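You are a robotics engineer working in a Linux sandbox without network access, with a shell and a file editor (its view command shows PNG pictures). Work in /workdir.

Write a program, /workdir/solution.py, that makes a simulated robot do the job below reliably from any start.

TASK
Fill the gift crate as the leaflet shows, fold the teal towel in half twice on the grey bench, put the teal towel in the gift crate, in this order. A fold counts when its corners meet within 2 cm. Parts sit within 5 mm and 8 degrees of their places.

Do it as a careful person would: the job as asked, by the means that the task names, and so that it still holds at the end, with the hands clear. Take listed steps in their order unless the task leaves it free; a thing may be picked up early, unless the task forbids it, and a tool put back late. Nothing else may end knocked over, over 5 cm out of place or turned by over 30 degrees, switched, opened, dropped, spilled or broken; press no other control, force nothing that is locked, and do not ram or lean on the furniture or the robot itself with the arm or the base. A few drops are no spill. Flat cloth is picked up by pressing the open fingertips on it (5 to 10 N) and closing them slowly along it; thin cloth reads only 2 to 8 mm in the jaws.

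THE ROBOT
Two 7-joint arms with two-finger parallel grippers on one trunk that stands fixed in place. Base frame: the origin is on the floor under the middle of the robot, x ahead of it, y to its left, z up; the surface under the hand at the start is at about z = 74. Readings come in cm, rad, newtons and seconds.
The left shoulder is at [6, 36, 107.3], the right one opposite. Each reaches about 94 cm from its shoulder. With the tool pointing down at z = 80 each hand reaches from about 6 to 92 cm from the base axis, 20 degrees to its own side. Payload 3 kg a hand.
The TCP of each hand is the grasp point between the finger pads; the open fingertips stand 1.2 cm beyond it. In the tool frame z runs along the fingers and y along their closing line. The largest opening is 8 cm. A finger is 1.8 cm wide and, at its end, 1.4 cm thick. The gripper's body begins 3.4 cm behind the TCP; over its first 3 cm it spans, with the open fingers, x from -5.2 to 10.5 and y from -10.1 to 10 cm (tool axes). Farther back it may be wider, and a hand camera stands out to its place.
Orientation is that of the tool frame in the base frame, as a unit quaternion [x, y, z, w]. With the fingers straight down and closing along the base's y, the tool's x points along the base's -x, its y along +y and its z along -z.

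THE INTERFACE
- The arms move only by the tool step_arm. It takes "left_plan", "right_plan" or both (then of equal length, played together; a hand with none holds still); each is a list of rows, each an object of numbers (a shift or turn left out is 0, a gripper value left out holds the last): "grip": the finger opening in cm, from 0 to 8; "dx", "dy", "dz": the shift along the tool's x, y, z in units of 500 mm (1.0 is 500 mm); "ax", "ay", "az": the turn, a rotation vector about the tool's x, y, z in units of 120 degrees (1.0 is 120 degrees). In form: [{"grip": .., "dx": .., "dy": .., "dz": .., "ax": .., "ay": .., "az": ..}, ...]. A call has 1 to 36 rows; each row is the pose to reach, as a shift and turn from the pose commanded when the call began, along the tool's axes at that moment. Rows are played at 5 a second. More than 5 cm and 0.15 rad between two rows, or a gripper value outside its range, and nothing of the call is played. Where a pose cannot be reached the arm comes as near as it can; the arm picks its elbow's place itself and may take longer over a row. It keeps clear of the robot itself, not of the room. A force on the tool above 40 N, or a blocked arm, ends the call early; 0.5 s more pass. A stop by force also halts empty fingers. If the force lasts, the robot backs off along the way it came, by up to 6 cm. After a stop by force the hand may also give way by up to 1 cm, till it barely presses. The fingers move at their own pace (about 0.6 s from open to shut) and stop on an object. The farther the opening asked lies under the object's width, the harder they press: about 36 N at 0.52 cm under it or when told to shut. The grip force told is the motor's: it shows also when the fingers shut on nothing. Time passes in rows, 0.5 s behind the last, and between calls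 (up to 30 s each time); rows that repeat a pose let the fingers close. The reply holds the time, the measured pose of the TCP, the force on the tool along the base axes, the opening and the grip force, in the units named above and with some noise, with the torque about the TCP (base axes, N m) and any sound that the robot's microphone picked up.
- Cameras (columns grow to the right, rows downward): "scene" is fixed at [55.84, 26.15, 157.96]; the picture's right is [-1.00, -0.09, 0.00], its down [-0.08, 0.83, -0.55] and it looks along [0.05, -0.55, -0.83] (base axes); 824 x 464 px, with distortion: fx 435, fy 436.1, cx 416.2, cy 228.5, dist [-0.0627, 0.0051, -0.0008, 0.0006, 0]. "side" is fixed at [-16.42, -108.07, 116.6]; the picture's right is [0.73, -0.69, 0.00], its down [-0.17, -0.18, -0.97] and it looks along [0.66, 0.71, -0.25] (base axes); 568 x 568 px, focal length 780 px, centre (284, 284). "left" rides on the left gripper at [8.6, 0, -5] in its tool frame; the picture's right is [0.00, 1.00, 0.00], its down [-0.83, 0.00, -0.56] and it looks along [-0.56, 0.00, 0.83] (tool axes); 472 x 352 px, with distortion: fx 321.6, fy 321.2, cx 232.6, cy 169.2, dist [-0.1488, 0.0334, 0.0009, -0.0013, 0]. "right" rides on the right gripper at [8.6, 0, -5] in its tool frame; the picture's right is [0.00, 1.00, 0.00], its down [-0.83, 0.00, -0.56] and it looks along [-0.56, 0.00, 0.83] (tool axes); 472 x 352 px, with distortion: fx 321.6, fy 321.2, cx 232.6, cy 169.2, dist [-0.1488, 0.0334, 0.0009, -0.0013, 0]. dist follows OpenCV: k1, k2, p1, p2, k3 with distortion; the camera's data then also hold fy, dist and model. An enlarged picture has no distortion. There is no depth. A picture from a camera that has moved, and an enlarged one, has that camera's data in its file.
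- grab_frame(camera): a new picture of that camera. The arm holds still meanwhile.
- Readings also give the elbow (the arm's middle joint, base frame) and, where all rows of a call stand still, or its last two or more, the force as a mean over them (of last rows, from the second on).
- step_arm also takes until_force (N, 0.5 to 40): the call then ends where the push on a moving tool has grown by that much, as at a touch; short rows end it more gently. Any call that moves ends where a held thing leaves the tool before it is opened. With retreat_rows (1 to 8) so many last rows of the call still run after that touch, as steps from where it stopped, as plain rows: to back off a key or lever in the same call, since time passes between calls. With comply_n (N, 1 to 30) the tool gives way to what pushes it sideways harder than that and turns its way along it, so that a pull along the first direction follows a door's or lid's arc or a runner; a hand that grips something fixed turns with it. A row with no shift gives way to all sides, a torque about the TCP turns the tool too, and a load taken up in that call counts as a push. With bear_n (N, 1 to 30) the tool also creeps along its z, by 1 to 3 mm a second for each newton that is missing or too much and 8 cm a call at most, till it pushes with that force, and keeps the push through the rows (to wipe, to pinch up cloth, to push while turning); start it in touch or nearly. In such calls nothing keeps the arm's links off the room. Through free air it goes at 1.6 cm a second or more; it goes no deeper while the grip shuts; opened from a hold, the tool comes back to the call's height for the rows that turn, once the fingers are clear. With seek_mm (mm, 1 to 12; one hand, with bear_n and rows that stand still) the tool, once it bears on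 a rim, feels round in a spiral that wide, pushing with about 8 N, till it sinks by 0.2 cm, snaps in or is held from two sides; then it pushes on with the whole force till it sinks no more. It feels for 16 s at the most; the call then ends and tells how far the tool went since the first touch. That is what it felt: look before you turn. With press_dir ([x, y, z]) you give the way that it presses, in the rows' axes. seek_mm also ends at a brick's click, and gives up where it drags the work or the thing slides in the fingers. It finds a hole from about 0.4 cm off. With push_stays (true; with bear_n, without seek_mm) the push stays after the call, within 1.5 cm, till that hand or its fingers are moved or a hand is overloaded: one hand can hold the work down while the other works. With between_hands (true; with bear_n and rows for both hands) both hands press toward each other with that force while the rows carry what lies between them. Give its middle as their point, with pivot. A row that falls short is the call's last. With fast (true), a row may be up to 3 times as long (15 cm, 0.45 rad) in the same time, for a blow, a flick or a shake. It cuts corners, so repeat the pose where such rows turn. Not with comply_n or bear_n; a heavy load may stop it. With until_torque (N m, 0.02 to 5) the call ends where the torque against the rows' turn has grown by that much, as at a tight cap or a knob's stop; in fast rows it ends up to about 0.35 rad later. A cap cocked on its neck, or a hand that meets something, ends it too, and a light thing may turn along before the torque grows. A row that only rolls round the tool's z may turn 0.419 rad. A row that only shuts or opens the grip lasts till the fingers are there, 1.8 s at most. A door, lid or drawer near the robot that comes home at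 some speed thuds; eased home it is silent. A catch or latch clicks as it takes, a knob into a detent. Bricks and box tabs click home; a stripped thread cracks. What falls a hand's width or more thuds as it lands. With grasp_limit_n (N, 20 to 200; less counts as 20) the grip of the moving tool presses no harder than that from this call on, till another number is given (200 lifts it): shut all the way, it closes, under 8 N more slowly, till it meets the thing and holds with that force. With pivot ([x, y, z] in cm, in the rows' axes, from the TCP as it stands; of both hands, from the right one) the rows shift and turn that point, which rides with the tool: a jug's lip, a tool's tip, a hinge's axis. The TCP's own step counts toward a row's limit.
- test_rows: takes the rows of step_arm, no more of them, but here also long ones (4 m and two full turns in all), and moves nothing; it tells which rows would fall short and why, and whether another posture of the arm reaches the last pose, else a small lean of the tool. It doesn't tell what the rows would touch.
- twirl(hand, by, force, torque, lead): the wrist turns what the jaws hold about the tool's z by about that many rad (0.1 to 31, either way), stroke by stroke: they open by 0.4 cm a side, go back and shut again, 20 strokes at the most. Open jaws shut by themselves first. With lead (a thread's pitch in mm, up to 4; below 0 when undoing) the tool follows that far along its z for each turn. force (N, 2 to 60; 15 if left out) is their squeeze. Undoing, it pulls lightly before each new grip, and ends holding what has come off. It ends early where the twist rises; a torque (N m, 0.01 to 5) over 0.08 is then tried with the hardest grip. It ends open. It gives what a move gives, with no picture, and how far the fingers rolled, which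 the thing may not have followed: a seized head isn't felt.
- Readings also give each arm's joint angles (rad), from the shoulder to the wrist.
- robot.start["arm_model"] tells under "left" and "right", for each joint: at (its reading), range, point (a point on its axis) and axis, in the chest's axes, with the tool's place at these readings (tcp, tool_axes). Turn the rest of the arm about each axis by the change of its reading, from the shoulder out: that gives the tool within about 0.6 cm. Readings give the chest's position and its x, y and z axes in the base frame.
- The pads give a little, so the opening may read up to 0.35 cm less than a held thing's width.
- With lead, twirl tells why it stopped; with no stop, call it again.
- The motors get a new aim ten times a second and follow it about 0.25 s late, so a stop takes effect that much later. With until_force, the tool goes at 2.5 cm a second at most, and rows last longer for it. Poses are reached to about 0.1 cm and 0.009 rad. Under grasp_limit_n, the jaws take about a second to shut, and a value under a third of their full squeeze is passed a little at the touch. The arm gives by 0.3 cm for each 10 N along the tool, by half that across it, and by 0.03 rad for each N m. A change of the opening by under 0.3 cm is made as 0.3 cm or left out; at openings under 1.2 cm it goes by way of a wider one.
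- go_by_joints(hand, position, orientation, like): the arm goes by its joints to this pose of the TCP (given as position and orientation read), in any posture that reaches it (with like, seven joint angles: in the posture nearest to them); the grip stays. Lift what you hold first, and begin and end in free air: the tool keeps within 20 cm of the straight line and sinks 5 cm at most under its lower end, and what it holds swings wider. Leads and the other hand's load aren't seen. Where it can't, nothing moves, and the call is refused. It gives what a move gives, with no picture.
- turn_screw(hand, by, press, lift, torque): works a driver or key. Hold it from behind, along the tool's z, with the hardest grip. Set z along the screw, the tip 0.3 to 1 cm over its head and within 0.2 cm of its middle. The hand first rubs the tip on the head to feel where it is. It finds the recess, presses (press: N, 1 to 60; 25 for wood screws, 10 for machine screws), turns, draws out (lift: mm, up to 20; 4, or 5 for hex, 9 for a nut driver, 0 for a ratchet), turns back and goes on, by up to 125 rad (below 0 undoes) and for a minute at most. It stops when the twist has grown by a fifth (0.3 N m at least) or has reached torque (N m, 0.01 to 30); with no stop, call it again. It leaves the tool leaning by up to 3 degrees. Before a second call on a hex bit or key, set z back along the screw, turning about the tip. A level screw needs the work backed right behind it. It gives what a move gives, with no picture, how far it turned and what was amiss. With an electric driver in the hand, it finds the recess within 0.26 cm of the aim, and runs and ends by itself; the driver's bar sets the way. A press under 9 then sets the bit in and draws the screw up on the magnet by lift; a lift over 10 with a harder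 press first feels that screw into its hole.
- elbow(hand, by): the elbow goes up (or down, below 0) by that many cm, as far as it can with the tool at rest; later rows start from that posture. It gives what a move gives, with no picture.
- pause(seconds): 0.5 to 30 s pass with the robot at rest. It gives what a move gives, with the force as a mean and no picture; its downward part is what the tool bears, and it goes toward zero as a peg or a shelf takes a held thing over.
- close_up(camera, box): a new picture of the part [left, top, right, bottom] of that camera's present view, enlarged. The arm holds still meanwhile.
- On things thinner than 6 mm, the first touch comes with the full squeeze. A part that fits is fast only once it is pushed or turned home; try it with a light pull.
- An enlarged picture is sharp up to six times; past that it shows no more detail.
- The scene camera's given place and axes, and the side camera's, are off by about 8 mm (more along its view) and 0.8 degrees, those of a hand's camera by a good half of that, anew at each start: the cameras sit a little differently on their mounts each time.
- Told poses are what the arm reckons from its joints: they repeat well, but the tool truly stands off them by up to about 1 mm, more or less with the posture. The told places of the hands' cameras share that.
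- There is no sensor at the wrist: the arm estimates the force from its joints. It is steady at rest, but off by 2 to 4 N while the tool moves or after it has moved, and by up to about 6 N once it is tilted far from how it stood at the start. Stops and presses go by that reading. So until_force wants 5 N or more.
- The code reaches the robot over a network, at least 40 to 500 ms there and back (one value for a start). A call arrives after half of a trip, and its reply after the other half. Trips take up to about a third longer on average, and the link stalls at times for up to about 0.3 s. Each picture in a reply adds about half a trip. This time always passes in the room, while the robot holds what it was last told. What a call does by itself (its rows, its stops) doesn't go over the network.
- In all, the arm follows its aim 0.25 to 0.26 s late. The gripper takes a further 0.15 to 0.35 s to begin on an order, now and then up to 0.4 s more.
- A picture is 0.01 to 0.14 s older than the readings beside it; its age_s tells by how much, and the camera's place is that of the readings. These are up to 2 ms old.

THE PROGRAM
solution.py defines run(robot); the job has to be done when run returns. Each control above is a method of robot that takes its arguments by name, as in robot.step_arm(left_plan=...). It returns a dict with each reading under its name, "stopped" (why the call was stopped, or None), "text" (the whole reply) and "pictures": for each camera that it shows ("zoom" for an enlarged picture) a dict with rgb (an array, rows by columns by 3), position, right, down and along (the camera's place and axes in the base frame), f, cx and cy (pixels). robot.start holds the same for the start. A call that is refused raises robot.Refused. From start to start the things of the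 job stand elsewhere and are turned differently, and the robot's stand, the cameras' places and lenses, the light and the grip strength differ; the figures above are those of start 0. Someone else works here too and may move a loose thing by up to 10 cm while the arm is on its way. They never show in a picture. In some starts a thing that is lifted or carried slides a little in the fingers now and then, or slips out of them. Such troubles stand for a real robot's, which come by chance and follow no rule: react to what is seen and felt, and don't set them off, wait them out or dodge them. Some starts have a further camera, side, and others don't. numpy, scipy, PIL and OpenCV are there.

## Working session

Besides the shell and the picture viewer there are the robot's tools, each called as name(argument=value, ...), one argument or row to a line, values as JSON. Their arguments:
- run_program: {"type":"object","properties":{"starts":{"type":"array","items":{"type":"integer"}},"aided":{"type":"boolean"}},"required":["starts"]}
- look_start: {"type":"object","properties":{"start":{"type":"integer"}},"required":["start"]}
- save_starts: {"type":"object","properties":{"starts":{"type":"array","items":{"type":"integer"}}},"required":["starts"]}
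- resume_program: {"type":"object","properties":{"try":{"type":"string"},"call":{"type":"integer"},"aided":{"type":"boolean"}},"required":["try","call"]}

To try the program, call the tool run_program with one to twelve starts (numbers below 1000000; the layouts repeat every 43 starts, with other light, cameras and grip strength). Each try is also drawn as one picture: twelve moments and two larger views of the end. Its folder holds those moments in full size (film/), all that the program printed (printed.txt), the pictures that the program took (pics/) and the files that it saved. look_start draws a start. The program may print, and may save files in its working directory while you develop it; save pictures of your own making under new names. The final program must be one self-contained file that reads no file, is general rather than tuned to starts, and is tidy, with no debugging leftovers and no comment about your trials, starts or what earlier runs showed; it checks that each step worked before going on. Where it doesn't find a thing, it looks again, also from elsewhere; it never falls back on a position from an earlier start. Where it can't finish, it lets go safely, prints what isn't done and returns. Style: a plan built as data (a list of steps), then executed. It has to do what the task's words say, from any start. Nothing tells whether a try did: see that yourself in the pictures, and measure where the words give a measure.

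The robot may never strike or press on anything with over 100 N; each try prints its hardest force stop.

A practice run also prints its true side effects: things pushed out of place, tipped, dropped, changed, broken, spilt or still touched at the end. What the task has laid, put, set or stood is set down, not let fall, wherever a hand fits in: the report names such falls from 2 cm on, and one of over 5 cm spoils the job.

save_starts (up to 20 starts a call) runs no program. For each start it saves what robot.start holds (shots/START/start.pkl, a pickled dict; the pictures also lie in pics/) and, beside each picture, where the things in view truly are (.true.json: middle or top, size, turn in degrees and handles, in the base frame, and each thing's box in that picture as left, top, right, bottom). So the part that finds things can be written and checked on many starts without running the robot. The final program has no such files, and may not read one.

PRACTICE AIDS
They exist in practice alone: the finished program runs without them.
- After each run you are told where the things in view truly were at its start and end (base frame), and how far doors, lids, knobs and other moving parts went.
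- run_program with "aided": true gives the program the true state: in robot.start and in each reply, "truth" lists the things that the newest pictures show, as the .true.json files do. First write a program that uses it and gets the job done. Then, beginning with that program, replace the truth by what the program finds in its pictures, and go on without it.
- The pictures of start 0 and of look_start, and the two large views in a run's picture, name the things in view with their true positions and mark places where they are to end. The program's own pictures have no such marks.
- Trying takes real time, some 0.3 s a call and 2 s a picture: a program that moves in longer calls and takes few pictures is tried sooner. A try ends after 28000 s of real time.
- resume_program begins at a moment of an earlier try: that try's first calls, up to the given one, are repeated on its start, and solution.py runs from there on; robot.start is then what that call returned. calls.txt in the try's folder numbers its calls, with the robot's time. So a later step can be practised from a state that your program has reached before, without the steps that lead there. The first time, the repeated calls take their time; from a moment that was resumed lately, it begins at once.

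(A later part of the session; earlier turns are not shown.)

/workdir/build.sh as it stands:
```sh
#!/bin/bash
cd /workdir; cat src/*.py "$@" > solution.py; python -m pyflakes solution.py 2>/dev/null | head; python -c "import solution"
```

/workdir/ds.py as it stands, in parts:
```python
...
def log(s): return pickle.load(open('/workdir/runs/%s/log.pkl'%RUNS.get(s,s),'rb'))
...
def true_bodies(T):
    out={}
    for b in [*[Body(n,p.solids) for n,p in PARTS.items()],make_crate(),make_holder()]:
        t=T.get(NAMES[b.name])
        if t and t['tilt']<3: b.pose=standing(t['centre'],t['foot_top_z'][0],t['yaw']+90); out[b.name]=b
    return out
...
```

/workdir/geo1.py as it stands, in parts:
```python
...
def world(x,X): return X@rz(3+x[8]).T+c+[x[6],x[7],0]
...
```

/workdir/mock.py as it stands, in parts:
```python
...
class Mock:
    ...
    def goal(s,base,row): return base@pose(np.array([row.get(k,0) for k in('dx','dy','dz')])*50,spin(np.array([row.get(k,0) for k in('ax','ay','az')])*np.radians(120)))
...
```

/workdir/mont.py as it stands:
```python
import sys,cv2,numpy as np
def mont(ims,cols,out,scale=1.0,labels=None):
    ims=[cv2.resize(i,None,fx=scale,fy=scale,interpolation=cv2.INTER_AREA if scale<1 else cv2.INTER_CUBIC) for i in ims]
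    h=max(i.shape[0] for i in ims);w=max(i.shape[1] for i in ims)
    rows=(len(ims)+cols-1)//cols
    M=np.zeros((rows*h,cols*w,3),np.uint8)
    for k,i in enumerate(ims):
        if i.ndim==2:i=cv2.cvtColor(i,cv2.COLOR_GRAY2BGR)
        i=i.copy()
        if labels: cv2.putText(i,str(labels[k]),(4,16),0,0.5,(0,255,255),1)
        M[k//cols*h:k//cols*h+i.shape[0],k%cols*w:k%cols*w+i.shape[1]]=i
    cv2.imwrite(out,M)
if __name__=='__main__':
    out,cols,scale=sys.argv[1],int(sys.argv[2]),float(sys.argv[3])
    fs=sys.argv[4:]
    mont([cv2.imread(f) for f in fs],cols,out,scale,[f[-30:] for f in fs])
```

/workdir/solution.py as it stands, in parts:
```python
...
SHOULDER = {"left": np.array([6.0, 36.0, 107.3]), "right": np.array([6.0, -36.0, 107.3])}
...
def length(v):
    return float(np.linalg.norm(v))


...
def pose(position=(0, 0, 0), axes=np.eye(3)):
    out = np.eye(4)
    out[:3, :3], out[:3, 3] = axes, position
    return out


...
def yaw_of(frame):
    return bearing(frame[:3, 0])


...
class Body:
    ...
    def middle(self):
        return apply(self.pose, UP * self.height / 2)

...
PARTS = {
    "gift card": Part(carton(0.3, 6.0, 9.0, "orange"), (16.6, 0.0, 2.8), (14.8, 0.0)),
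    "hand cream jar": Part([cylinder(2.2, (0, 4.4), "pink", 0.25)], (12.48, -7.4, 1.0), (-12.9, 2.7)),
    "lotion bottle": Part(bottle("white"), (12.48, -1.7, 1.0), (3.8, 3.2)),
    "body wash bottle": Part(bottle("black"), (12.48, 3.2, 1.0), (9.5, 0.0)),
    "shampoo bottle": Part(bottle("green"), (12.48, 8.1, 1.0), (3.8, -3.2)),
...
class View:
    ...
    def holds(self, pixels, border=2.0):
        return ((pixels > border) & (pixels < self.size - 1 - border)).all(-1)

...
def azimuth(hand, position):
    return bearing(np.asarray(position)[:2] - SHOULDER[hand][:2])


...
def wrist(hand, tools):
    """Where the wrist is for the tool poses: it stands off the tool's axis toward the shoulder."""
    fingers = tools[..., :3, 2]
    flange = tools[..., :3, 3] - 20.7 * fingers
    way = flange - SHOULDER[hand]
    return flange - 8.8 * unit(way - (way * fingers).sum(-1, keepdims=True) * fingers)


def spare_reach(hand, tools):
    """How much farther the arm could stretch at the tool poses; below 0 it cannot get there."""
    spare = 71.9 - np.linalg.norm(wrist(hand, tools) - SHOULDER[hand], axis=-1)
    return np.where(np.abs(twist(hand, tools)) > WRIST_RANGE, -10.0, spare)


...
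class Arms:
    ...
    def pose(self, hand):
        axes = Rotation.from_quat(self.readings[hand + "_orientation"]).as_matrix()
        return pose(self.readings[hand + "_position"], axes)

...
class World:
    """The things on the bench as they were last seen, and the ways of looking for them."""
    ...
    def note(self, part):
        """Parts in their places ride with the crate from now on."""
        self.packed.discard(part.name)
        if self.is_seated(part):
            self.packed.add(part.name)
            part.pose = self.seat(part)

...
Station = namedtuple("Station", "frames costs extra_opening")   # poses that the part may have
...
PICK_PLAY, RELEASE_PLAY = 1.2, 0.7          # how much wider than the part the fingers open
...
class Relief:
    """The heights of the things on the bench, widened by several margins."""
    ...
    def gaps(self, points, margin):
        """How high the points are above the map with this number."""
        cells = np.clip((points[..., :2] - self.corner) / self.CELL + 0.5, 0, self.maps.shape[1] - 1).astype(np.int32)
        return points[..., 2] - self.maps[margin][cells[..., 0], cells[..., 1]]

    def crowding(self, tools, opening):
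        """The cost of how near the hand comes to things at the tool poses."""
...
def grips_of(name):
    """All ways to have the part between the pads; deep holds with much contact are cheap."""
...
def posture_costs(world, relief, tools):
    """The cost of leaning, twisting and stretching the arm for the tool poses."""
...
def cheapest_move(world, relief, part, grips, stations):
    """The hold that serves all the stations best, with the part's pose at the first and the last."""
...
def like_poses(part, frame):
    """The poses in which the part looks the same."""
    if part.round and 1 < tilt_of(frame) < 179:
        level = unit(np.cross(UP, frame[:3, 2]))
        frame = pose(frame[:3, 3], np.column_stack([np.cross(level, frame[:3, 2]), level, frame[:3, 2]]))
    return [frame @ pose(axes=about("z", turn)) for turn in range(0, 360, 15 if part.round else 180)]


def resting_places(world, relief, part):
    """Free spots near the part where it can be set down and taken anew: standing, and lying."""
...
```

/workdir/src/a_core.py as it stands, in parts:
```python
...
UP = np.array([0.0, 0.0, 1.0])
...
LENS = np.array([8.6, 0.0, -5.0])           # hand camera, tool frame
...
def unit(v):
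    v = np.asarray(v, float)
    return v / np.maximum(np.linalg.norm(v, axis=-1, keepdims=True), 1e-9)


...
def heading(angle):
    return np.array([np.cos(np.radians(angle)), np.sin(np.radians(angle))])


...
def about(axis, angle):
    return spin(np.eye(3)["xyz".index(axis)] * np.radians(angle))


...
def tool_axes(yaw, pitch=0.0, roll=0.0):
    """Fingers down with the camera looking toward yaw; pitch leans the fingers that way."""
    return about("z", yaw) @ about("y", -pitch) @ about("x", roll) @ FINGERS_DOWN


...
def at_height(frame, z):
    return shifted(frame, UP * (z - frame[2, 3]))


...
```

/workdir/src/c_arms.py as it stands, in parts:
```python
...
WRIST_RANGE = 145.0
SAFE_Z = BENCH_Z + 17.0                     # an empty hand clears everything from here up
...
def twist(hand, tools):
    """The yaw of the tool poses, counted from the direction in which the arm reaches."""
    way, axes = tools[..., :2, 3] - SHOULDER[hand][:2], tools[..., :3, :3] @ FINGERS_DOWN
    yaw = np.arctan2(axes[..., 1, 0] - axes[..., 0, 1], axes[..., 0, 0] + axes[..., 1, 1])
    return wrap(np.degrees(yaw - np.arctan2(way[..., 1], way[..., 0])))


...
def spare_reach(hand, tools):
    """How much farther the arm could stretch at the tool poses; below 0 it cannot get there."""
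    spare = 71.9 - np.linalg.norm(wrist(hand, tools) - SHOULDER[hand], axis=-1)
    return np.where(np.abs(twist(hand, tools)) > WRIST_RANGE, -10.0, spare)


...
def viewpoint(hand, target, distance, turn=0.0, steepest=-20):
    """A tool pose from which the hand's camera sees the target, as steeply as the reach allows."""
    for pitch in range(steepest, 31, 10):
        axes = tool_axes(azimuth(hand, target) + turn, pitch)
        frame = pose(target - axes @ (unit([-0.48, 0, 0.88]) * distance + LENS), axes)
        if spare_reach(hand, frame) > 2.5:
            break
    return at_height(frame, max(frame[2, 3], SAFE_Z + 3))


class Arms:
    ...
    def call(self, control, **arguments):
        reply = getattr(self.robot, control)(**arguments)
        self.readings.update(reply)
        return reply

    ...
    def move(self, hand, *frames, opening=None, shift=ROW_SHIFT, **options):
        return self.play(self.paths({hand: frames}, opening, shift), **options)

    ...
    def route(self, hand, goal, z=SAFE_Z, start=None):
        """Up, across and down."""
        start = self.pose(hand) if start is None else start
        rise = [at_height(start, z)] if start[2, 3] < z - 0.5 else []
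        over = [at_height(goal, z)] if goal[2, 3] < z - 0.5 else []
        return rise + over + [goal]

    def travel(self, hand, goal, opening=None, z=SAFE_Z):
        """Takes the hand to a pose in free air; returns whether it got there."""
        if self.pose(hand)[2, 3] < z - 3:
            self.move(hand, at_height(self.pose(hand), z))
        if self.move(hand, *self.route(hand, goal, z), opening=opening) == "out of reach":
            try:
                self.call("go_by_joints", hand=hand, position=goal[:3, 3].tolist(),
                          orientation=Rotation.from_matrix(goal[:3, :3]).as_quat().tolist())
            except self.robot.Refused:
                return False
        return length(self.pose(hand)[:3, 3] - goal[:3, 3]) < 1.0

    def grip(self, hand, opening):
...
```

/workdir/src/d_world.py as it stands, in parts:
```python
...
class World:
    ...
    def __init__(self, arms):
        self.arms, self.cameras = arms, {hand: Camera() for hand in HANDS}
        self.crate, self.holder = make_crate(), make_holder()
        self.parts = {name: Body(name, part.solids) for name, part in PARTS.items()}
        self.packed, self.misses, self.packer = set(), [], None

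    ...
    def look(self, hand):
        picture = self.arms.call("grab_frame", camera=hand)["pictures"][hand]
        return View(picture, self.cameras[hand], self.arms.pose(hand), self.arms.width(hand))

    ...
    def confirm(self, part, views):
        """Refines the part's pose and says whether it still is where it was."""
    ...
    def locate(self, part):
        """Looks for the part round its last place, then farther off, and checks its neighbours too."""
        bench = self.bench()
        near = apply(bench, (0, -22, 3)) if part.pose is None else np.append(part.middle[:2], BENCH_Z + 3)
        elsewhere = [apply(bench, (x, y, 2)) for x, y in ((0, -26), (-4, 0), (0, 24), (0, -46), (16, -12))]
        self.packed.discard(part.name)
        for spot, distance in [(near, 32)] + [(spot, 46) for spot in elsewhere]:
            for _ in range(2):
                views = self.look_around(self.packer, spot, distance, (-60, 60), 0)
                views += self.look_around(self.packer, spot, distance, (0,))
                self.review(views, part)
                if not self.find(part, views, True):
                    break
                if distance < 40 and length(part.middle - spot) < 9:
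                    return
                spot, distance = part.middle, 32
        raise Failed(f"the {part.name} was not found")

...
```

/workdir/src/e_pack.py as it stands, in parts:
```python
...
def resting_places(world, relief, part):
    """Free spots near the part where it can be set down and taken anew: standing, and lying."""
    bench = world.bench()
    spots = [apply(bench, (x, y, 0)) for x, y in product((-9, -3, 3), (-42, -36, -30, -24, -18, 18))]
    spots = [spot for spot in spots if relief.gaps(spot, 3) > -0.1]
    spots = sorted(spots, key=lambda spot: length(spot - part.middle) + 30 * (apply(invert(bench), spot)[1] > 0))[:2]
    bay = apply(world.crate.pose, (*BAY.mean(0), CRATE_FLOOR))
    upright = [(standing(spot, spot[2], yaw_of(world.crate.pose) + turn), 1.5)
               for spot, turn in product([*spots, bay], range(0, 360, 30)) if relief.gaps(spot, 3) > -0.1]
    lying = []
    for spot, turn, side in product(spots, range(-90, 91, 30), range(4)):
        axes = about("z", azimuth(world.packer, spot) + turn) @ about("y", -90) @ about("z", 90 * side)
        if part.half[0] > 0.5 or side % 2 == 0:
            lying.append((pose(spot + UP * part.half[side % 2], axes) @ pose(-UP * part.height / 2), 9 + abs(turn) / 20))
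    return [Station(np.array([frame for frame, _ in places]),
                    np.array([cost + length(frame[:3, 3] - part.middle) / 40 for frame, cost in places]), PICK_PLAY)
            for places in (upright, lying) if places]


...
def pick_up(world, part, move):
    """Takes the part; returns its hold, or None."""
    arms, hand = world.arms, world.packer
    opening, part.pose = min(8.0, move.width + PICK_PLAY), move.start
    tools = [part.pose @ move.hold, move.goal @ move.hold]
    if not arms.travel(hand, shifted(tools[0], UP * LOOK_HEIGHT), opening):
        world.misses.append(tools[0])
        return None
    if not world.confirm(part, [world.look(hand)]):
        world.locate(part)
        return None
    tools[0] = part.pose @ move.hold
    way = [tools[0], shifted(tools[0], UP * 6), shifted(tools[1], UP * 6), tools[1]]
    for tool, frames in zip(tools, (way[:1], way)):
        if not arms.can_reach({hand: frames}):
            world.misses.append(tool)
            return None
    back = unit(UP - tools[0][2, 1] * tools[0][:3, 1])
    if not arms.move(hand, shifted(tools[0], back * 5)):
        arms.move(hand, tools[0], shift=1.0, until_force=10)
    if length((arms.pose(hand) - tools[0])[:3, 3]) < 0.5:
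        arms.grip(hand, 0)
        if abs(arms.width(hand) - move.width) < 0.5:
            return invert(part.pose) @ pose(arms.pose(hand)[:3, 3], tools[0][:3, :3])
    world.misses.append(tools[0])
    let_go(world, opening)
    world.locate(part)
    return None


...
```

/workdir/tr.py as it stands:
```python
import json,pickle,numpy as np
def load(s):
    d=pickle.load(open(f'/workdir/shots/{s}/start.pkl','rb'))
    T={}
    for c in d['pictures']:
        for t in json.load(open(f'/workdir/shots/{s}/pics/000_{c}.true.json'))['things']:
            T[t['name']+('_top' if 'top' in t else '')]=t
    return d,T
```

```bash
cd /workdir && ./build.sh && cat > t_k.py <<'E'
import numpy as np,sys,time
import solution as S
from solution import *
from ds import log
np.set_printoptions(suppress=True,precision=2,linewidth=170)
def world_at(run,i,packer='right'):
    e=log(run)[i]; w=World(None); w.packer=packer
    for b in (w.crate,w.holder,*w.parts.values()): b.pose=e['poses'].get(b.name)
    for p in w.parts.values(): w.note(p)
    return w
if __name__=='__main__':
  for run,i,name in (('030_start106',-1,'scent roller'),('030_start112',-1,'lotion bottle'),('030_start113',-1,'lip balm')):
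    L=log(run); k=[j for j,e in enumerate(L) if e['tag'].endswith('pick_up')][-1]
    w=world_at(run,k); p=w.parts[name]; rl=Relief(w,p)
    print(name,p.middle,p.pose[:3,2],'az',azimuth('right',p.middle))
    here=Station(np.array(like_poses(p,p.pose)),0.,PICK_PLAY)
    m=cheapest_move(w,rl,p,grips_of(name),[here]); print(' pick only',m.cost)
    for st in resting_places(w,rl,p):
        m=cheapest_move(w,rl,p,grips_of(name),[here,st]); print(' ',len(st.frames),m.cost)
    g=grips_of(name)[0]
    T=here.frames@g.holds[:,None]
    lean=np.degrees(np.arccos(-T[...,2,2])); c=posture_costs(w,rl,T)
    ok=(np.abs(T[...,2,1])<.05)&(lean<62)
    for lo in range(0,62,9):
        m=ok&(lean>=lo)&(lean<lo+9)
        for sg in (1,-1):
            mm=m&(np.sign(T[...,:3,2]@p.pose[:3,2])==sg)
            if mm.any():
                fin=mm&np.isfinite(c); cr=rl.crowding(T[fin],g.width+1.2) if fin.any() else np.array([np.inf])
                print('   lean',lo,'fingers toward','top' if sg>0 else 'bottom',mm.sum(),'posture ok',fin.sum(),'free',np.isfinite(cr).sum(),'spare',spare_reach('right',T[mm]).max().round(1),'wristgap',rl.gaps(wrist('right',T[mm]),3).max().round(1))
E
python t_k.py
```

```text
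scent roller [ 63.02 -54.55  74.84] [-0.95  0.31 -0.  ] az -18.01629102693903
 pick only 1.580000051206313
  36 inf
  56 11.423592326954271
   lean 0 fingers toward top 210 posture ok 105 free 26 spare 20.3 wristgap 23.4
   lean 0 fingers toward bottom 104 posture ok 52 free 26 spare 23.1 wristgap 21.9
   lean 9 fingers toward top 214 posture ok 107 free 26 spare 17.0 wristgap 23.9
   lean 9 fingers toward bottom 212 posture ok 106 free 27 spare 26.1 wristgap 20.6
   lean 18 fingers toward top 218 posture ok 109 free 27 spare 13.6 wristgap 24.0
   lean 18 fingers toward bottom 216 posture ok 108 free 27 spare 28.1 wristgap 18.5
   lean 27 fingers toward top 220 posture ok 110 free 27 spare 10.0 wristgap 23.5
   lean 27 fingers toward bottom 220 posture ok 110 free 27 spare 29.6 wristgap 16.0
   lean 36 fingers toward top 276 posture ok 101 free 20 spare 6.8 wristgap 22.4
   lean 36 fingers toward bottom 228 posture ok 114 free 0 spare 30.3 wristgap 13.1
   lean 45 fingers toward top 222 posture ok 35 free 0 spare 3.2 wristgap 20.8
   lean 45 fingers toward bottom 274 posture ok 137 free 0 spare 29.8 wristgap 10.0
   lean 54 fingers toward bottom 224 posture ok 0 free 0 spare 28.6 wristgap 6.6
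lotion bottle [ 57.24 -57.16  75.64] [-0.92  0.38  0.  ] az -22.442328477558554
 pick only 0.3750000546503719
  36 inf
  56 9.485004176106125
   lean 0 fingers toward bottom 244 posture ok 122 free 103 spare 28.7 wristgap 22.7
   lean 9 fingers toward top 162 posture ok 81 free 62 spare 22.9 wristgap 24.2
   lean 9 fingers toward bottom 168 posture ok 84 free 64 spare 30.8 wristgap 19.3
   lean 18 fingers toward top 166 posture ok 83 free 63 spare 19.7 wristgap 24.7
   lean 18 fingers toward bottom 172 posture ok 86 free 65 spare 32.2 wristgap 16.8
   lean 27 fingers toward top 170 posture ok 85 free 65 spare 16.2 wristgap 24.8
   lean 27 fingers toward bottom 180 posture ok 90 free 0 spare 32.9 wristgap 13.9
   lean 36 fingers toward top 174 posture ok 87 free 66 spare 12.7 wristgap 24.3
   lean 36 fingers toward bottom 214 posture ok 107 free 0 spare 32.3 wristgap 10.8
   lean 45 fingers toward top 220 posture ok 110 free 68 spare 9.4 wristgap 23.2
   lean 45 fingers toward bottom 176 posture ok 0 free 0 spare 31.1 wristgap 7.4
   lean 54 fingers toward top 178 posture ok 71 free 35 spare 5.8 wristgap 21.6
lip balm [ 47.19 -50.29  74.91] [-0.95  0.32 -0.  ] az -19.137128535078084
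 pick only 0.8085519677253232
  36 inf
  56 10.393080885189821
   lean 0 fingers toward top 174 posture ok 87 free 22 spare 35.5 wristgap 23.4
   lean 0 fingers toward bottom 88 posture ok 44 free 22 spare 38.1 wristgap 22.0
   lean 9 fingers toward top 178 posture ok 89 free 22 spare 32.4 wristgap 24.0
   lean 9 fingers toward bottom 174 posture ok 87 free 22 spare 40.9 wristgap 20.7
   lean 18 fingers toward top 182 posture ok 91 free 22 spare 29.0 wristgap 24.0
   lean 18 fingers toward bottom 178 posture ok 89 free 22 spare 42.4 wristgap 18.6
   lean 27 fingers toward top 188 posture ok 94 free 23 spare 25.4 wristgap 23.5
   lean 27 fingers toward bottom 182 posture ok 91 free 22 spare 43.1 wristgap 16.1
   lean 36 fingers toward top 230 posture ok 115 free 22 spare 22.1 wristgap 22.5
   lean 36 fingers toward bottom 188 posture ok 94 free 0 spare 43.0 wristgap 13.2
   lean 45 fingers toward top 186 posture ok 93 free 0 spare 18.5 wristgap 20.9
   lean 45 fingers toward bottom 230 posture ok 115 free 0 spare 41.6 wristgap 10.0
   lean 54 fingers toward bottom 186 posture ok 66 free 0 spare 40.8 wristgap 20.8
```

```bash
cd /workdir && cat > t_l.py <<'E'
from t_k import *
for run in ('030_start106','030_start112'):
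  L=log(run); k=[j for j,e in enumerate(L) if e['tag'].endswith('pick_up')][-1]
  for name in ('lip balm','scent roller','lotion bottle','hand cream jar','nail brush carton','soap carton'):
    w=world_at(run,k); sp=w.parts['scent roller' if '106' in run else 'lotion bottle']; spot=sp.middle*(1,1,0)+UP*74; sp.pose=None
    p=w.parts[name]; w.packed.discard(name); out=[]
    for turn in (0,45,90,135,180):
        ax=about('z',azimuth('right',spot)+turn)@about('y',90); p.pose=pose(spot+UP*p.half[0],ax)@pose(-UP*p.height/2); rl=Relief(w,p)
        here=Station(np.array(like_poses(p,p.pose)),0.,PICK_PLAY)
        m=cheapest_move(w,rl,p,grips_of(name),[here,resting_places(w,rl,p)[0]])
        f=lambda F:'tw%d l%d'%(twist(w.packer,F@m.hold),np.degrees(np.arccos(min(1,-(F@m.hold)[2,2]))))
        out.append('%d: %.1f'%(turn,m.cost)+(' %s>%s'%(f(m.start),f(m.goal)) if m.hold is not None else ''))
    print(name[:8],' | '.join(out))
E
python t_l.py
```

```text
lip balm 0: 7.1 tw0 l45>tw-14 l45 | 45: 6.7 tw43 l45>tw-14 l45 | 90: 10.5 tw86 l36>tw-14 l54 | 135: 11.0 tw132 l36>tw-14 l54 | 180: inf
scent ro 0: 6.1 tw0 l45>tw-14 l45 | 45: 6.0 tw44 l45>tw-14 l45 | 90: 7.3 tw89 l45>tw-14 l45 | 135: 6.9 tw134 l45>tw-14 l45 | 180: inf
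lotion b 0: 5.1 tw0 l45>tw-14 l45 | 45: 5.2 tw44 l45>tw-14 l45 | 90: 5.5 tw89 l45>tw-14 l45 | 135: 5.9 tw134 l45>tw-14 l45 | 180: inf
hand cre 0: inf | 45: 5.1 tw44 l54>tw-14 l36 | 90: 6.7 tw89 l54>tw-14 l36 | 135: 6.5 tw134 l54>tw-14 l36 | 180: 5.8 tw0 l36>tw-43 l54
nail bru 0: inf | 45: 6.2 tw44 l54>tw-14 l36 | 90: 11.5 tw87 l45>tw-14 l45 | 135: 8.0 tw134 l54>tw-14 l36 | 180: 7.0 tw0 l36>tw-42 l54
soap car 0: 6.1 tw0 l45>tw-14 l45 | 45: 5.7 tw44 l54>tw-14 l36 | 90: 6.2 tw89 l54>tw-14 l36 | 135: 6.7 tw134 l54>tw-14 l36 | 180: 6.8 tw0 l36>tw-42 l54
lip balm 0: 6.6 tw0 l45>tw-6 l45 | 45: 6.7 tw43 l45>tw-6 l45 | 90: 7.0 tw87 l45>tw-6 l45 | 135: 7.4 tw133 l45>tw-6 l45 | 180: inf
scent ro 0: 5.9 tw0 l45>tw-6 l45 | 45: 6.0 tw44 l45>tw-6 l45 | 90: 6.2 tw88 l45>tw-6 l45 | 135: 6.7 tw134 l45>tw-6 l45 | 180: inf
lotion b 0: 5.1 tw0 l45>tw-6 l45 | 45: 5.2 tw44 l45>tw-6 l45 | 90: 5.4 tw88 l45>tw-6 l45 | 135: 5.9 tw134 l45>tw-6 l45 | 180: inf
hand cre 0: 5.0 tw0 l54>tw-6 l36 | 45: 5.2 tw44 l54>tw-6 l36 | 90: 6.0 tw88 l54>tw-6 l36 | 135: 5.8 tw-45 l36>tw-6 l54 | 180: 5.7 tw0 l36>tw-6 l54
nail bru 0: 6.1 tw0 l54>tw-6 l36 | 45: 6.2 tw44 l54>tw-6 l36 | 90: 6.5 tw89 l54>tw-6 l36 | 135: 6.9 tw134 l54>tw-6 l36 | 180: 6.9 tw0 l36>tw-6 l54
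soap car 0: 5.6 tw0 l54>tw-6 l36 | 45: 5.7 tw44 l54>tw-6 l36 | 90: 6.2 tw89 l54>tw-6 l36 | 135: 6.4 tw134 l54>tw-6 l36 | 180: 6.7 tw0 l36>tw-6 l54
```

```bash
cd /workdir && cat > t_m.py <<'E'
import numpy as np
from solution import *
from ds import true_bodies
from tr import load
np.set_printoptions(suppress=True,precision=0,linewidth=170)
for n in range(43):
    st,T=load(n); B=true_bodies(T); c=B['gift crate']; t=T.get('teal towel')
    h='left' if n==33 else 'right'
    d=min(length(b.middle[:2]-SHOULDER[h][:2]) for k,b in B.items() if k in PARTS)
    print(n,c.pose[:2,3],'%.0f'%yaw_of(c.pose),'nearest part %.0f'%d,'towel',np.array(t['centre'][:2]) if t else None,'side' in st['pictures'],end=' | ' if n%2==0 else '\n')
print(); print(t)
E
python t_m.py; python - <<'E'
import pickle,numpy as np
from solution import *
L=pickle.load(open('/workdir/runs/030_start109/log.pkl','rb'))
for e in L[13:20]: print(e['tag'],e['tool'][:3,3].round(0),'tw %.0f'%twist('right',e['tool']),'d %.0f'%length(wrist('right',e['tool'])-SHOULDER['right']),e['poses']['hand cream jar'][:3,3].round(0))
E
```

```text
0 [ 64. -24.] -4 nearest part 46 towel [64.  0.] True | 1 [ 63. -24.] -1 nearest part 40 towel [62.  3.] True
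2 [ 58. -20.] -1 nearest part 37 towel [62.  8.] True | 3 [ 60. -25.] 3 nearest part 41 towel [53. 10.] True
4 [ 66. -16.] 1 nearest part 45 towel [63. 14.] True | 5 [ 70. -21.] -1 nearest part 50 towel [67.  8.] True
6 [ 59. -20.] -3 nearest part 37 towel [67. 15.] True | 7 [ 70. -25.] -2 nearest part 48 towel [70.  3.] True
8 [ 74. -19.] -2 nearest part 55 towel [73. 10.] True | 9 [ 71. -19.] -2 nearest part 45 towel [69. 10.] True
10 [ 50. -18.] -9 nearest part 28 towel [50.  9.] True | 11 [ 60. -20.] 0 nearest part 34 towel [60.  5.] True
12 [ 64. -20.] 0 nearest part 45 towel [67. 14.] True | 13 [ 61. -20.] -2 nearest part 34 towel [57. 15.] True
14 [ 56. -25.] 1 nearest part 36 towel [53.  4.] True | 15 [ 71. -24.] 0 nearest part 51 towel [69.  1.] True
16 [ 66. -20.] 3 nearest part 44 towel [63. 11.] True | 17 [ 75. -19.] 3 nearest part 55 towel [75.  8.] True
18 [ 59. -20.] 2 nearest part 40 towel [62. 17.] True | 19 [ 59. -14.] 0 nearest part 40 towel [61. 20.] True
20 [ 73. -19.] -2 nearest part 55 towel [72. 14.] True | 21 [55. -5.] 3 nearest part 36 towel [51. 26.] True
22 [ 60. -20.] 0 nearest part 37 towel [64. 15.] True | 23 [ 53. -19.] -176 nearest part 30 towel [53. 12.] True
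24 [ 59. -20.] 0 nearest part 38 towel [66. 10.] True | 25 [ 69. -14.] -2 nearest part 50 towel [66. 16.] True
26 [ 66. -15.] 1 nearest part 45 towel [63. 18.] True | 27 [ 55. -14.] 1 nearest part 34 towel [48. 19.] True
28 [ 70. -24.] 4 nearest part 51 towel [71. 10.] True | 29 [44.  6.] 0 nearest part 26 towel [52. 41.] True
30 [ 68. -20.] -2 nearest part 47 towel [74. 11.] True | 31 [ 61. -15.] -2 nearest part 40 towel [57. 22.] True
32 [55. -4.] -4 nearest part 36 towel [53. 29.] True | 33 [67. 32.] 44 nearest part 68 towel [51. 52.] True
34 [ 64. -24.] 0 nearest part 46 towel [66. 10.] True | 35 [ 56. -24.] 5 nearest part 36 towel [55.  3.] True
36 [ 61. -24.] 4 nearest part 37 towel [64.  4.] True | 37 [53.  4.] 0 nearest part 35 towel [56. 36.] True
38 [ 68. -19.] -2 nearest part 46 towel [69. 15.] True | 39 [ 59. -14.] 0 nearest part 40 towel [58. 18.] True
40 [ 64. -14.] 0 nearest part 41 towel [62. 17.] True | 41 [ 54. -20.] -1 nearest part 35 towel [58. 10.] True
42 [ 48. -19.] -4 nearest part 30 towel [44. 12.] True | 
{'name': 'teal towel', 'centre': [44.4, 12.4, 76.3], 'corners': [[37.3, 14.5, 74.3], [39.4, 4.9, 75.8], [54.5, 3.1, 74.3], [44.7, 23.5, 75.1]], 'top_z': 79.9, 'own_corners': [[37.7, 9.5, 76.5], [42.9, 16.8, 74.3], [37.3, 14.5, 74.3], [54.5, 3.1, 74.3]], 'lies_open': 0.24, 'box': [152, 284, 238, 325]}
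locate [ 23. -20. 100.] tw -75 d 20 [ 28. -23.  77.]
locate [ 28. -30. 100.] tw 75 d 20 [ 28. -23.  77.]
locate [ 30. -23. 101.] tw -0 d 31 [ 28. -23.  77.]
pick_up [ 30. -28.  86.] tw -2 d 16 [ 30. -28.  74.]
pick_up/locate [ 25. -24. 100.] tw -75 d 19 [ 30. -28.  74.]
pick_up/locate [ 28. -35. 100.] tw 75 d 19 [ 30. -28.  74.]
pick_up/locate [ 31. -28. 101.] tw -0 d 30 [ 30. -28.  74.]
```

```bash
cd /workdir && python - <<'E'
import re
def sub(f,a,b):
    s=open(f).read(); assert a in s,(f,a); open(f,'w').write(s.replace(a,b,1))
sub('src/c_arms.py','''    """How much farther the arm could stretch at the tool poses; below 0 it cannot get there."""
    spare = 71.9 - np.linalg.norm(wrist(hand, tools) - SHOULDER[hand], axis=-1)
    return np.where(np.abs(twist(hand, tools)) > WRIST_RANGE, -10.0, spare)''','''    """How much farther the arm could stretch or bend at the tool poses; below 0 it cannot get there."""
    span = np.linalg.norm(wrist(hand, tools) - SHOULDER[hand], axis=-1)
    return np.where(np.abs(twist(hand, tools)) > WRIST_RANGE, -10.0, np.minimum(71.9 - span, span - 19.0))''')
sub('src/c_arms.py','''    for pitch in range(steepest, 31, 10):
        axes = tool_axes(azimuth(hand, target) + turn, pitch)
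        frame = pose(target - axes @ (unit([-0.48, 0, 0.88]) * distance + LENS), axes)
        if spare_reach(hand, frame) > 2.5:
            break
    return at_height(frame, max(frame[2, 3], SAFE_Z + 3))''','''    frames = []
    for pitch in (*range(steepest, 31, 10), *range(steepest - 10, -41, -10)):
        axes = tool_axes(azimuth(hand, target) + turn, pitch)
        frame = pose(target - axes @ (unit([-0.48, 0, 0.88]) * distance + LENS), axes)
        frames.append(at_height(frame, max(frame[2, 3], SAFE_Z + 3)))
    return max(frames, key=lambda frame: min(spare_reach(hand, frame), 2.5))''')
sub('src/c_arms.py','''        if self.move(hand, *self.route(hand, goal, z), opening=opening) == "out of reach":
            try:
                self.call("go_by_joints", hand=hand, position=goal[:3, 3].tolist(),
                          orientation=Rotation.from_matrix(goal[:3, :3]).as_quat().tolist())
            except self.robot.Refused:
                return False
        return length(self.pose(hand)[:3, 3] - goal[:3, 3]) < 1.0
''','''        if self.move(hand, *self.route(hand, goal, z), opening=opening) == "out of reach" and self.unwind(hand):
            self.move(hand, *self.route(hand, goal, z), opening=opening)
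        return length(self.pose(hand)[:3, 3] - goal[:3, 3]) < 1.0

    def unwind(self, hand):
        """Brings the arm, high above the bench, back to its usual posture."""
        place = SHOULDER[hand][:2] + 42 * heading(azimuth(hand, self.pose(hand)[:3, 3]))
        self.move(hand, at_height(self.pose(hand), 114))
        if self.pose(hand)[2, 3] < 105:
            return False
        try:
            self.call("go_by_joints", hand=hand, position=[*place.tolist(), 114.0],
                      orientation=Rotation.from_matrix(tool_axes(0)).as_quat().tolist(),
                      like=self.robot.start[hand + "_joint angles"])
        except self.robot.Refused:
            return False
        return True
''')
sub('src/e_pack.py','''product(spots, range(-90, 91, 30), range(4)):
        axes = about("z", azimuth(world.packer, spot) + turn) @ about("y", -90) @ about("z", 90 * side)''','''product(spots, (-60, -40, -20, 20, 40, 60), range(4)):
        axes = about("z", azimuth(world.packer, spot) + turn) @ about("y", 90) @ about("z", 90 * side)''')
sub('src/e_pack.py','''pose(-UP * part.height / 2), 9 + abs(turn) / 20))''','''pose(-UP * part.height / 2), 9 + abs(abs(turn) - 40) / 20))''')
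sub('src/e_pack.py','''    if not world.confirm(part, [world.look(hand)]):
        world.locate(part)
        return None
    tools[0]''','''    just_found, world.just_found = world.just_found is part, None
    if not world.confirm(part, [world.look(hand)]) and not just_found:
        world.locate(part)
        return None
    tools[0]''')
sub('src/d_world.py','''self.packed, self.misses, self.packer = set(), [], None''','''self.packed, self.misses, self.packer, self.just_found = set(), [], None, None''')
sub('src/d_world.py','''                if distance < 40 and length(part.middle - spot) < 9:
                    return''','''                if distance < 40 and length(part.middle - spot) < 9:
                    self.just_found = part
                    return''')
E
python - <<'E'
from tr import load
st,T=load(0); print([k for k in st])
E
./build.sh; cat src/b_sight.py | sed -n 1,135p
```

```text
['stopped', 'text', 'time', 'left_position', 'left_orientation', 'left_wrist_force', 'left_moment', 'left_width', 'left_finger_force', 'left_joint angles', 'left_elbow', 'right_position', 'right_orientation', 'right_wrist_force', 'right_moment', 'right_width', 'right_finger_force', 'right_joint angles', 'right_elbow', 'chest position', 'chest axes', 'pictures', 'arm_model']
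# ---------------------------------------------------------------- pictures

# Ranges of hue and saturation in the plane (log R/G, log B/G), and of log brightness over the bench's.
PALETTE = {
    "red": ((-18, 8), (0.36, 2.5), (-3, 1)),
    "pink": ((14, 46), (0.17, 0.8), (-3, 1)),
    "purple": ((54, 80), (0.28, 2.0), (-3, 1)),
    "blue": ((130, 162), (0.3, 1.6), (-3, 1)),
    "teal": ((168, 187), (0.33, 1.8), (-3, 1)),
    "green": ((186, 218), (0.17, 2.5), (-3, -0.3)),
    "insert": ((208, 229), (0.19, 0.38), (-3, 0.2)),
    "yellow": ((271, 283), (0.5, 1.3), (-3, 1)),
    "cap": ((283, 293), (0.24, 0.5), (-3, 1)),
    "wood": ((299, 309), (0.24, 0.75), (-3, 1)),
    "orange": ((308, 328), (0.48, 1.3), (-3, 1)),
    "white": ((0, 360), (0, 0.07), (-0.5, 1)),
    "black": ((0, 360), (0, 0.12), (-4, -0.95)),
    "holder": ((0, 360), (0, 0.12), (-0.8, -0.2)),
    "bench": ((0, 360), (0, 0.07), (-0.5, 0.1)),
    "hand": ((0, 360), (0, 0.15), (-4, 1)),
}
MOUNT_ERROR = np.array([0.5, 0.5, 0.5, 0.009, 0.009, 0.009])
THIN = 3                                    # region maps take every third pixel


def tint_of(rgb):
    """Log R/G, log B/G, log brightness, and whether the pixel is burnt out."""
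    red, green, blue = np.moveaxis(np.log(rgb + 4), -1, 0)
    return np.stack([red - green, blue - green, np.log(rgb.mean(-1) + 4), rgb.max(-1) > 249], -1)


def likeness(tint, colour, by_brightness=True):
    """How well the tints fit the colour, from 0 to 1."""
    hues, (dull, vivid), levels = PALETTE[colour]
    u, v, level, burnt = np.moveaxis(tint, -1, 0)
    saturation = np.hypot(u, v)
    hue = np.abs(wrap(np.degrees(np.arctan2(v, u)) - np.mean(hues))) - np.ptp(hues) / 2 - 5 * burnt
    miss = (np.radians(np.maximum(hue, 0)) * saturation / 0.02) ** 2
    miss += ((saturation - np.clip(saturation, dull * (1 - 0.6 * burnt), vivid)) / 0.03) ** 2
    miss += ((level - np.clip(level, *levels)) / 0.25 * by_brightness) ** 2
    return np.maximum(1 / (1 + miss ** 2), 0.38 * burnt * (saturation < 0.1))


def likeness_each(tint, colours, by_brightness=True):
    out = np.zeros(tint.shape[:-1])
    for colour in np.unique(colours):
        out[colours == colour] = likeness(tint[colours == colour], colour, by_brightness)
    return out


def typical_tint(colour):
    hues, saturations, _ = PALETTE[colour]
    return np.r_[heading(np.mean(hues)) * 1.3 * saturations[0], 0, 0]


class Camera:
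    """What is learnt of a hand's camera: how it sits on its mount, and the tint of the grey bench."""

    def __init__(self):
        self.mount, self.grey, self.calibrated = np.zeros(6), None, False


class View:
    """One picture of a hand's camera."""

    def __init__(self, picture, camera, tool, opening):
        self.picture, self.camera, self.tool = picture, camera, tool
        self.fingers = make_hand(opening, tool, slack=0.25)
        self.rgb = cv2.GaussianBlur(picture["rgb"].astype(np.float32), (0, 0), 0.7)
        self.size = np.array(self.rgb.shape[1::-1])
        self.focal = np.array([picture["f"], picture.get("fy", picture["f"])])
        self.centre = np.array([picture["cx"], picture["cy"]])
        self.dist = np.array(picture.get("dist", np.zeros(5)), float)
        self.grid = np.stack(np.meshgrid(*(np.arange(1, n, THIN) for n in self.size)), -1)
        tint = tint_of(cv2.blur(self.rgb, (2, 2))[1::THIN, 1::THIN])
        if camera.grey is None:
            neutral = (np.abs(tint[..., :2]).max(-1) < 0.15) & (tint[..., 2] > np.median(tint[..., 2]) - 0.3)
            camera.grey = np.median(tint[neutral], axis=0) * (1, 1, 1, 0)
        self.tint = tint - camera.grey

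    @property
    def position(self):
        return self.picture["position"] + self.tool[:3, :3] @ self.camera.mount[:3]

    @property
    def axes(self):
        told = np.column_stack([self.picture[key] for key in ("right", "down", "along")])
        return spin(self.tool[:3, :3] @ self.camera.mount[3:]) @ told

    def project(self, points):
        points = np.asarray(points) + np.float32(0)
        local = (points - self.position.astype(points.dtype)) @ self.axes.astype(points.dtype)
        x, y = np.moveaxis(local[..., :2] / np.maximum(local[..., 2:], 1e-3), -1, 0)
        k1, k2, p1, p2, k3 = self.dist.tolist()
        r = np.minimum(x * x + y * y, 2.0)
        radial = 1 + r * (k1 + r * (k2 + r * k3))
        bent = np.stack([x * radial + 2 * p1 * x * y + p2 * (r + 2 * x * x),
                         y * radial + 2 * p2 * x * y + p1 * (r + 2 * y * y)], -1)
        return bent * self.focal + self.centre

    def rays(self, pixels):
        flat = ((np.asarray(pixels, float) - self.centre) / self.focal).reshape(-1, 1, 2)
        straight = cv2.undistortPoints(flat, np.eye(3), self.dist)[:, 0]
        return unit(np.column_stack([straight, np.ones(len(straight))]) @ self.axes.T)

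    def on_level(self, pixels, z):
        rays = self.rays(pixels)
        return self.position + rays * ((z - self.position[2]) / np.minimum(rays[:, 2], -1e-3))[:, None]

    def holds(self, pixels, border=2.0):
        return ((pixels > border) & (pixels < self.size - 1 - border)).all(-1)

    def colours_at(self, pixels):
        where = np.clip(pixels, -5, 5000).astype(np.float32)
        return cv2.remap(self.rgb, where, None, cv2.INTER_LINEAR, borderMode=cv2.BORDER_REPLICATE)

    def cast(self, bodies, rays):
        return cast([*bodies, self.fingers], self.position, rays)


# ---------------------------------------------------------------- fitting shapes to edges

def edge_points(solid, eye):
    """Points on the solid's rims and outlines, with their directions and the two faces that meet there."""
    step = max(0.2, length(eye - solid.centre) / 70)
    points, directions, faces = [], [], []

    def line(middle, axis, face, other_face):
        half = solid.half[axis] - 0.2
        for s in np.linspace(-half, half, int(2 * half / step) + 1) if half > 0 else ():
            points.append(middle + np.eye(3)[axis] * s)
            directions.append(np.eye(3)[axis])
            faces.append((face, other_face))

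    ends = (-1, 1) if solid.half[2] else (1,)
```

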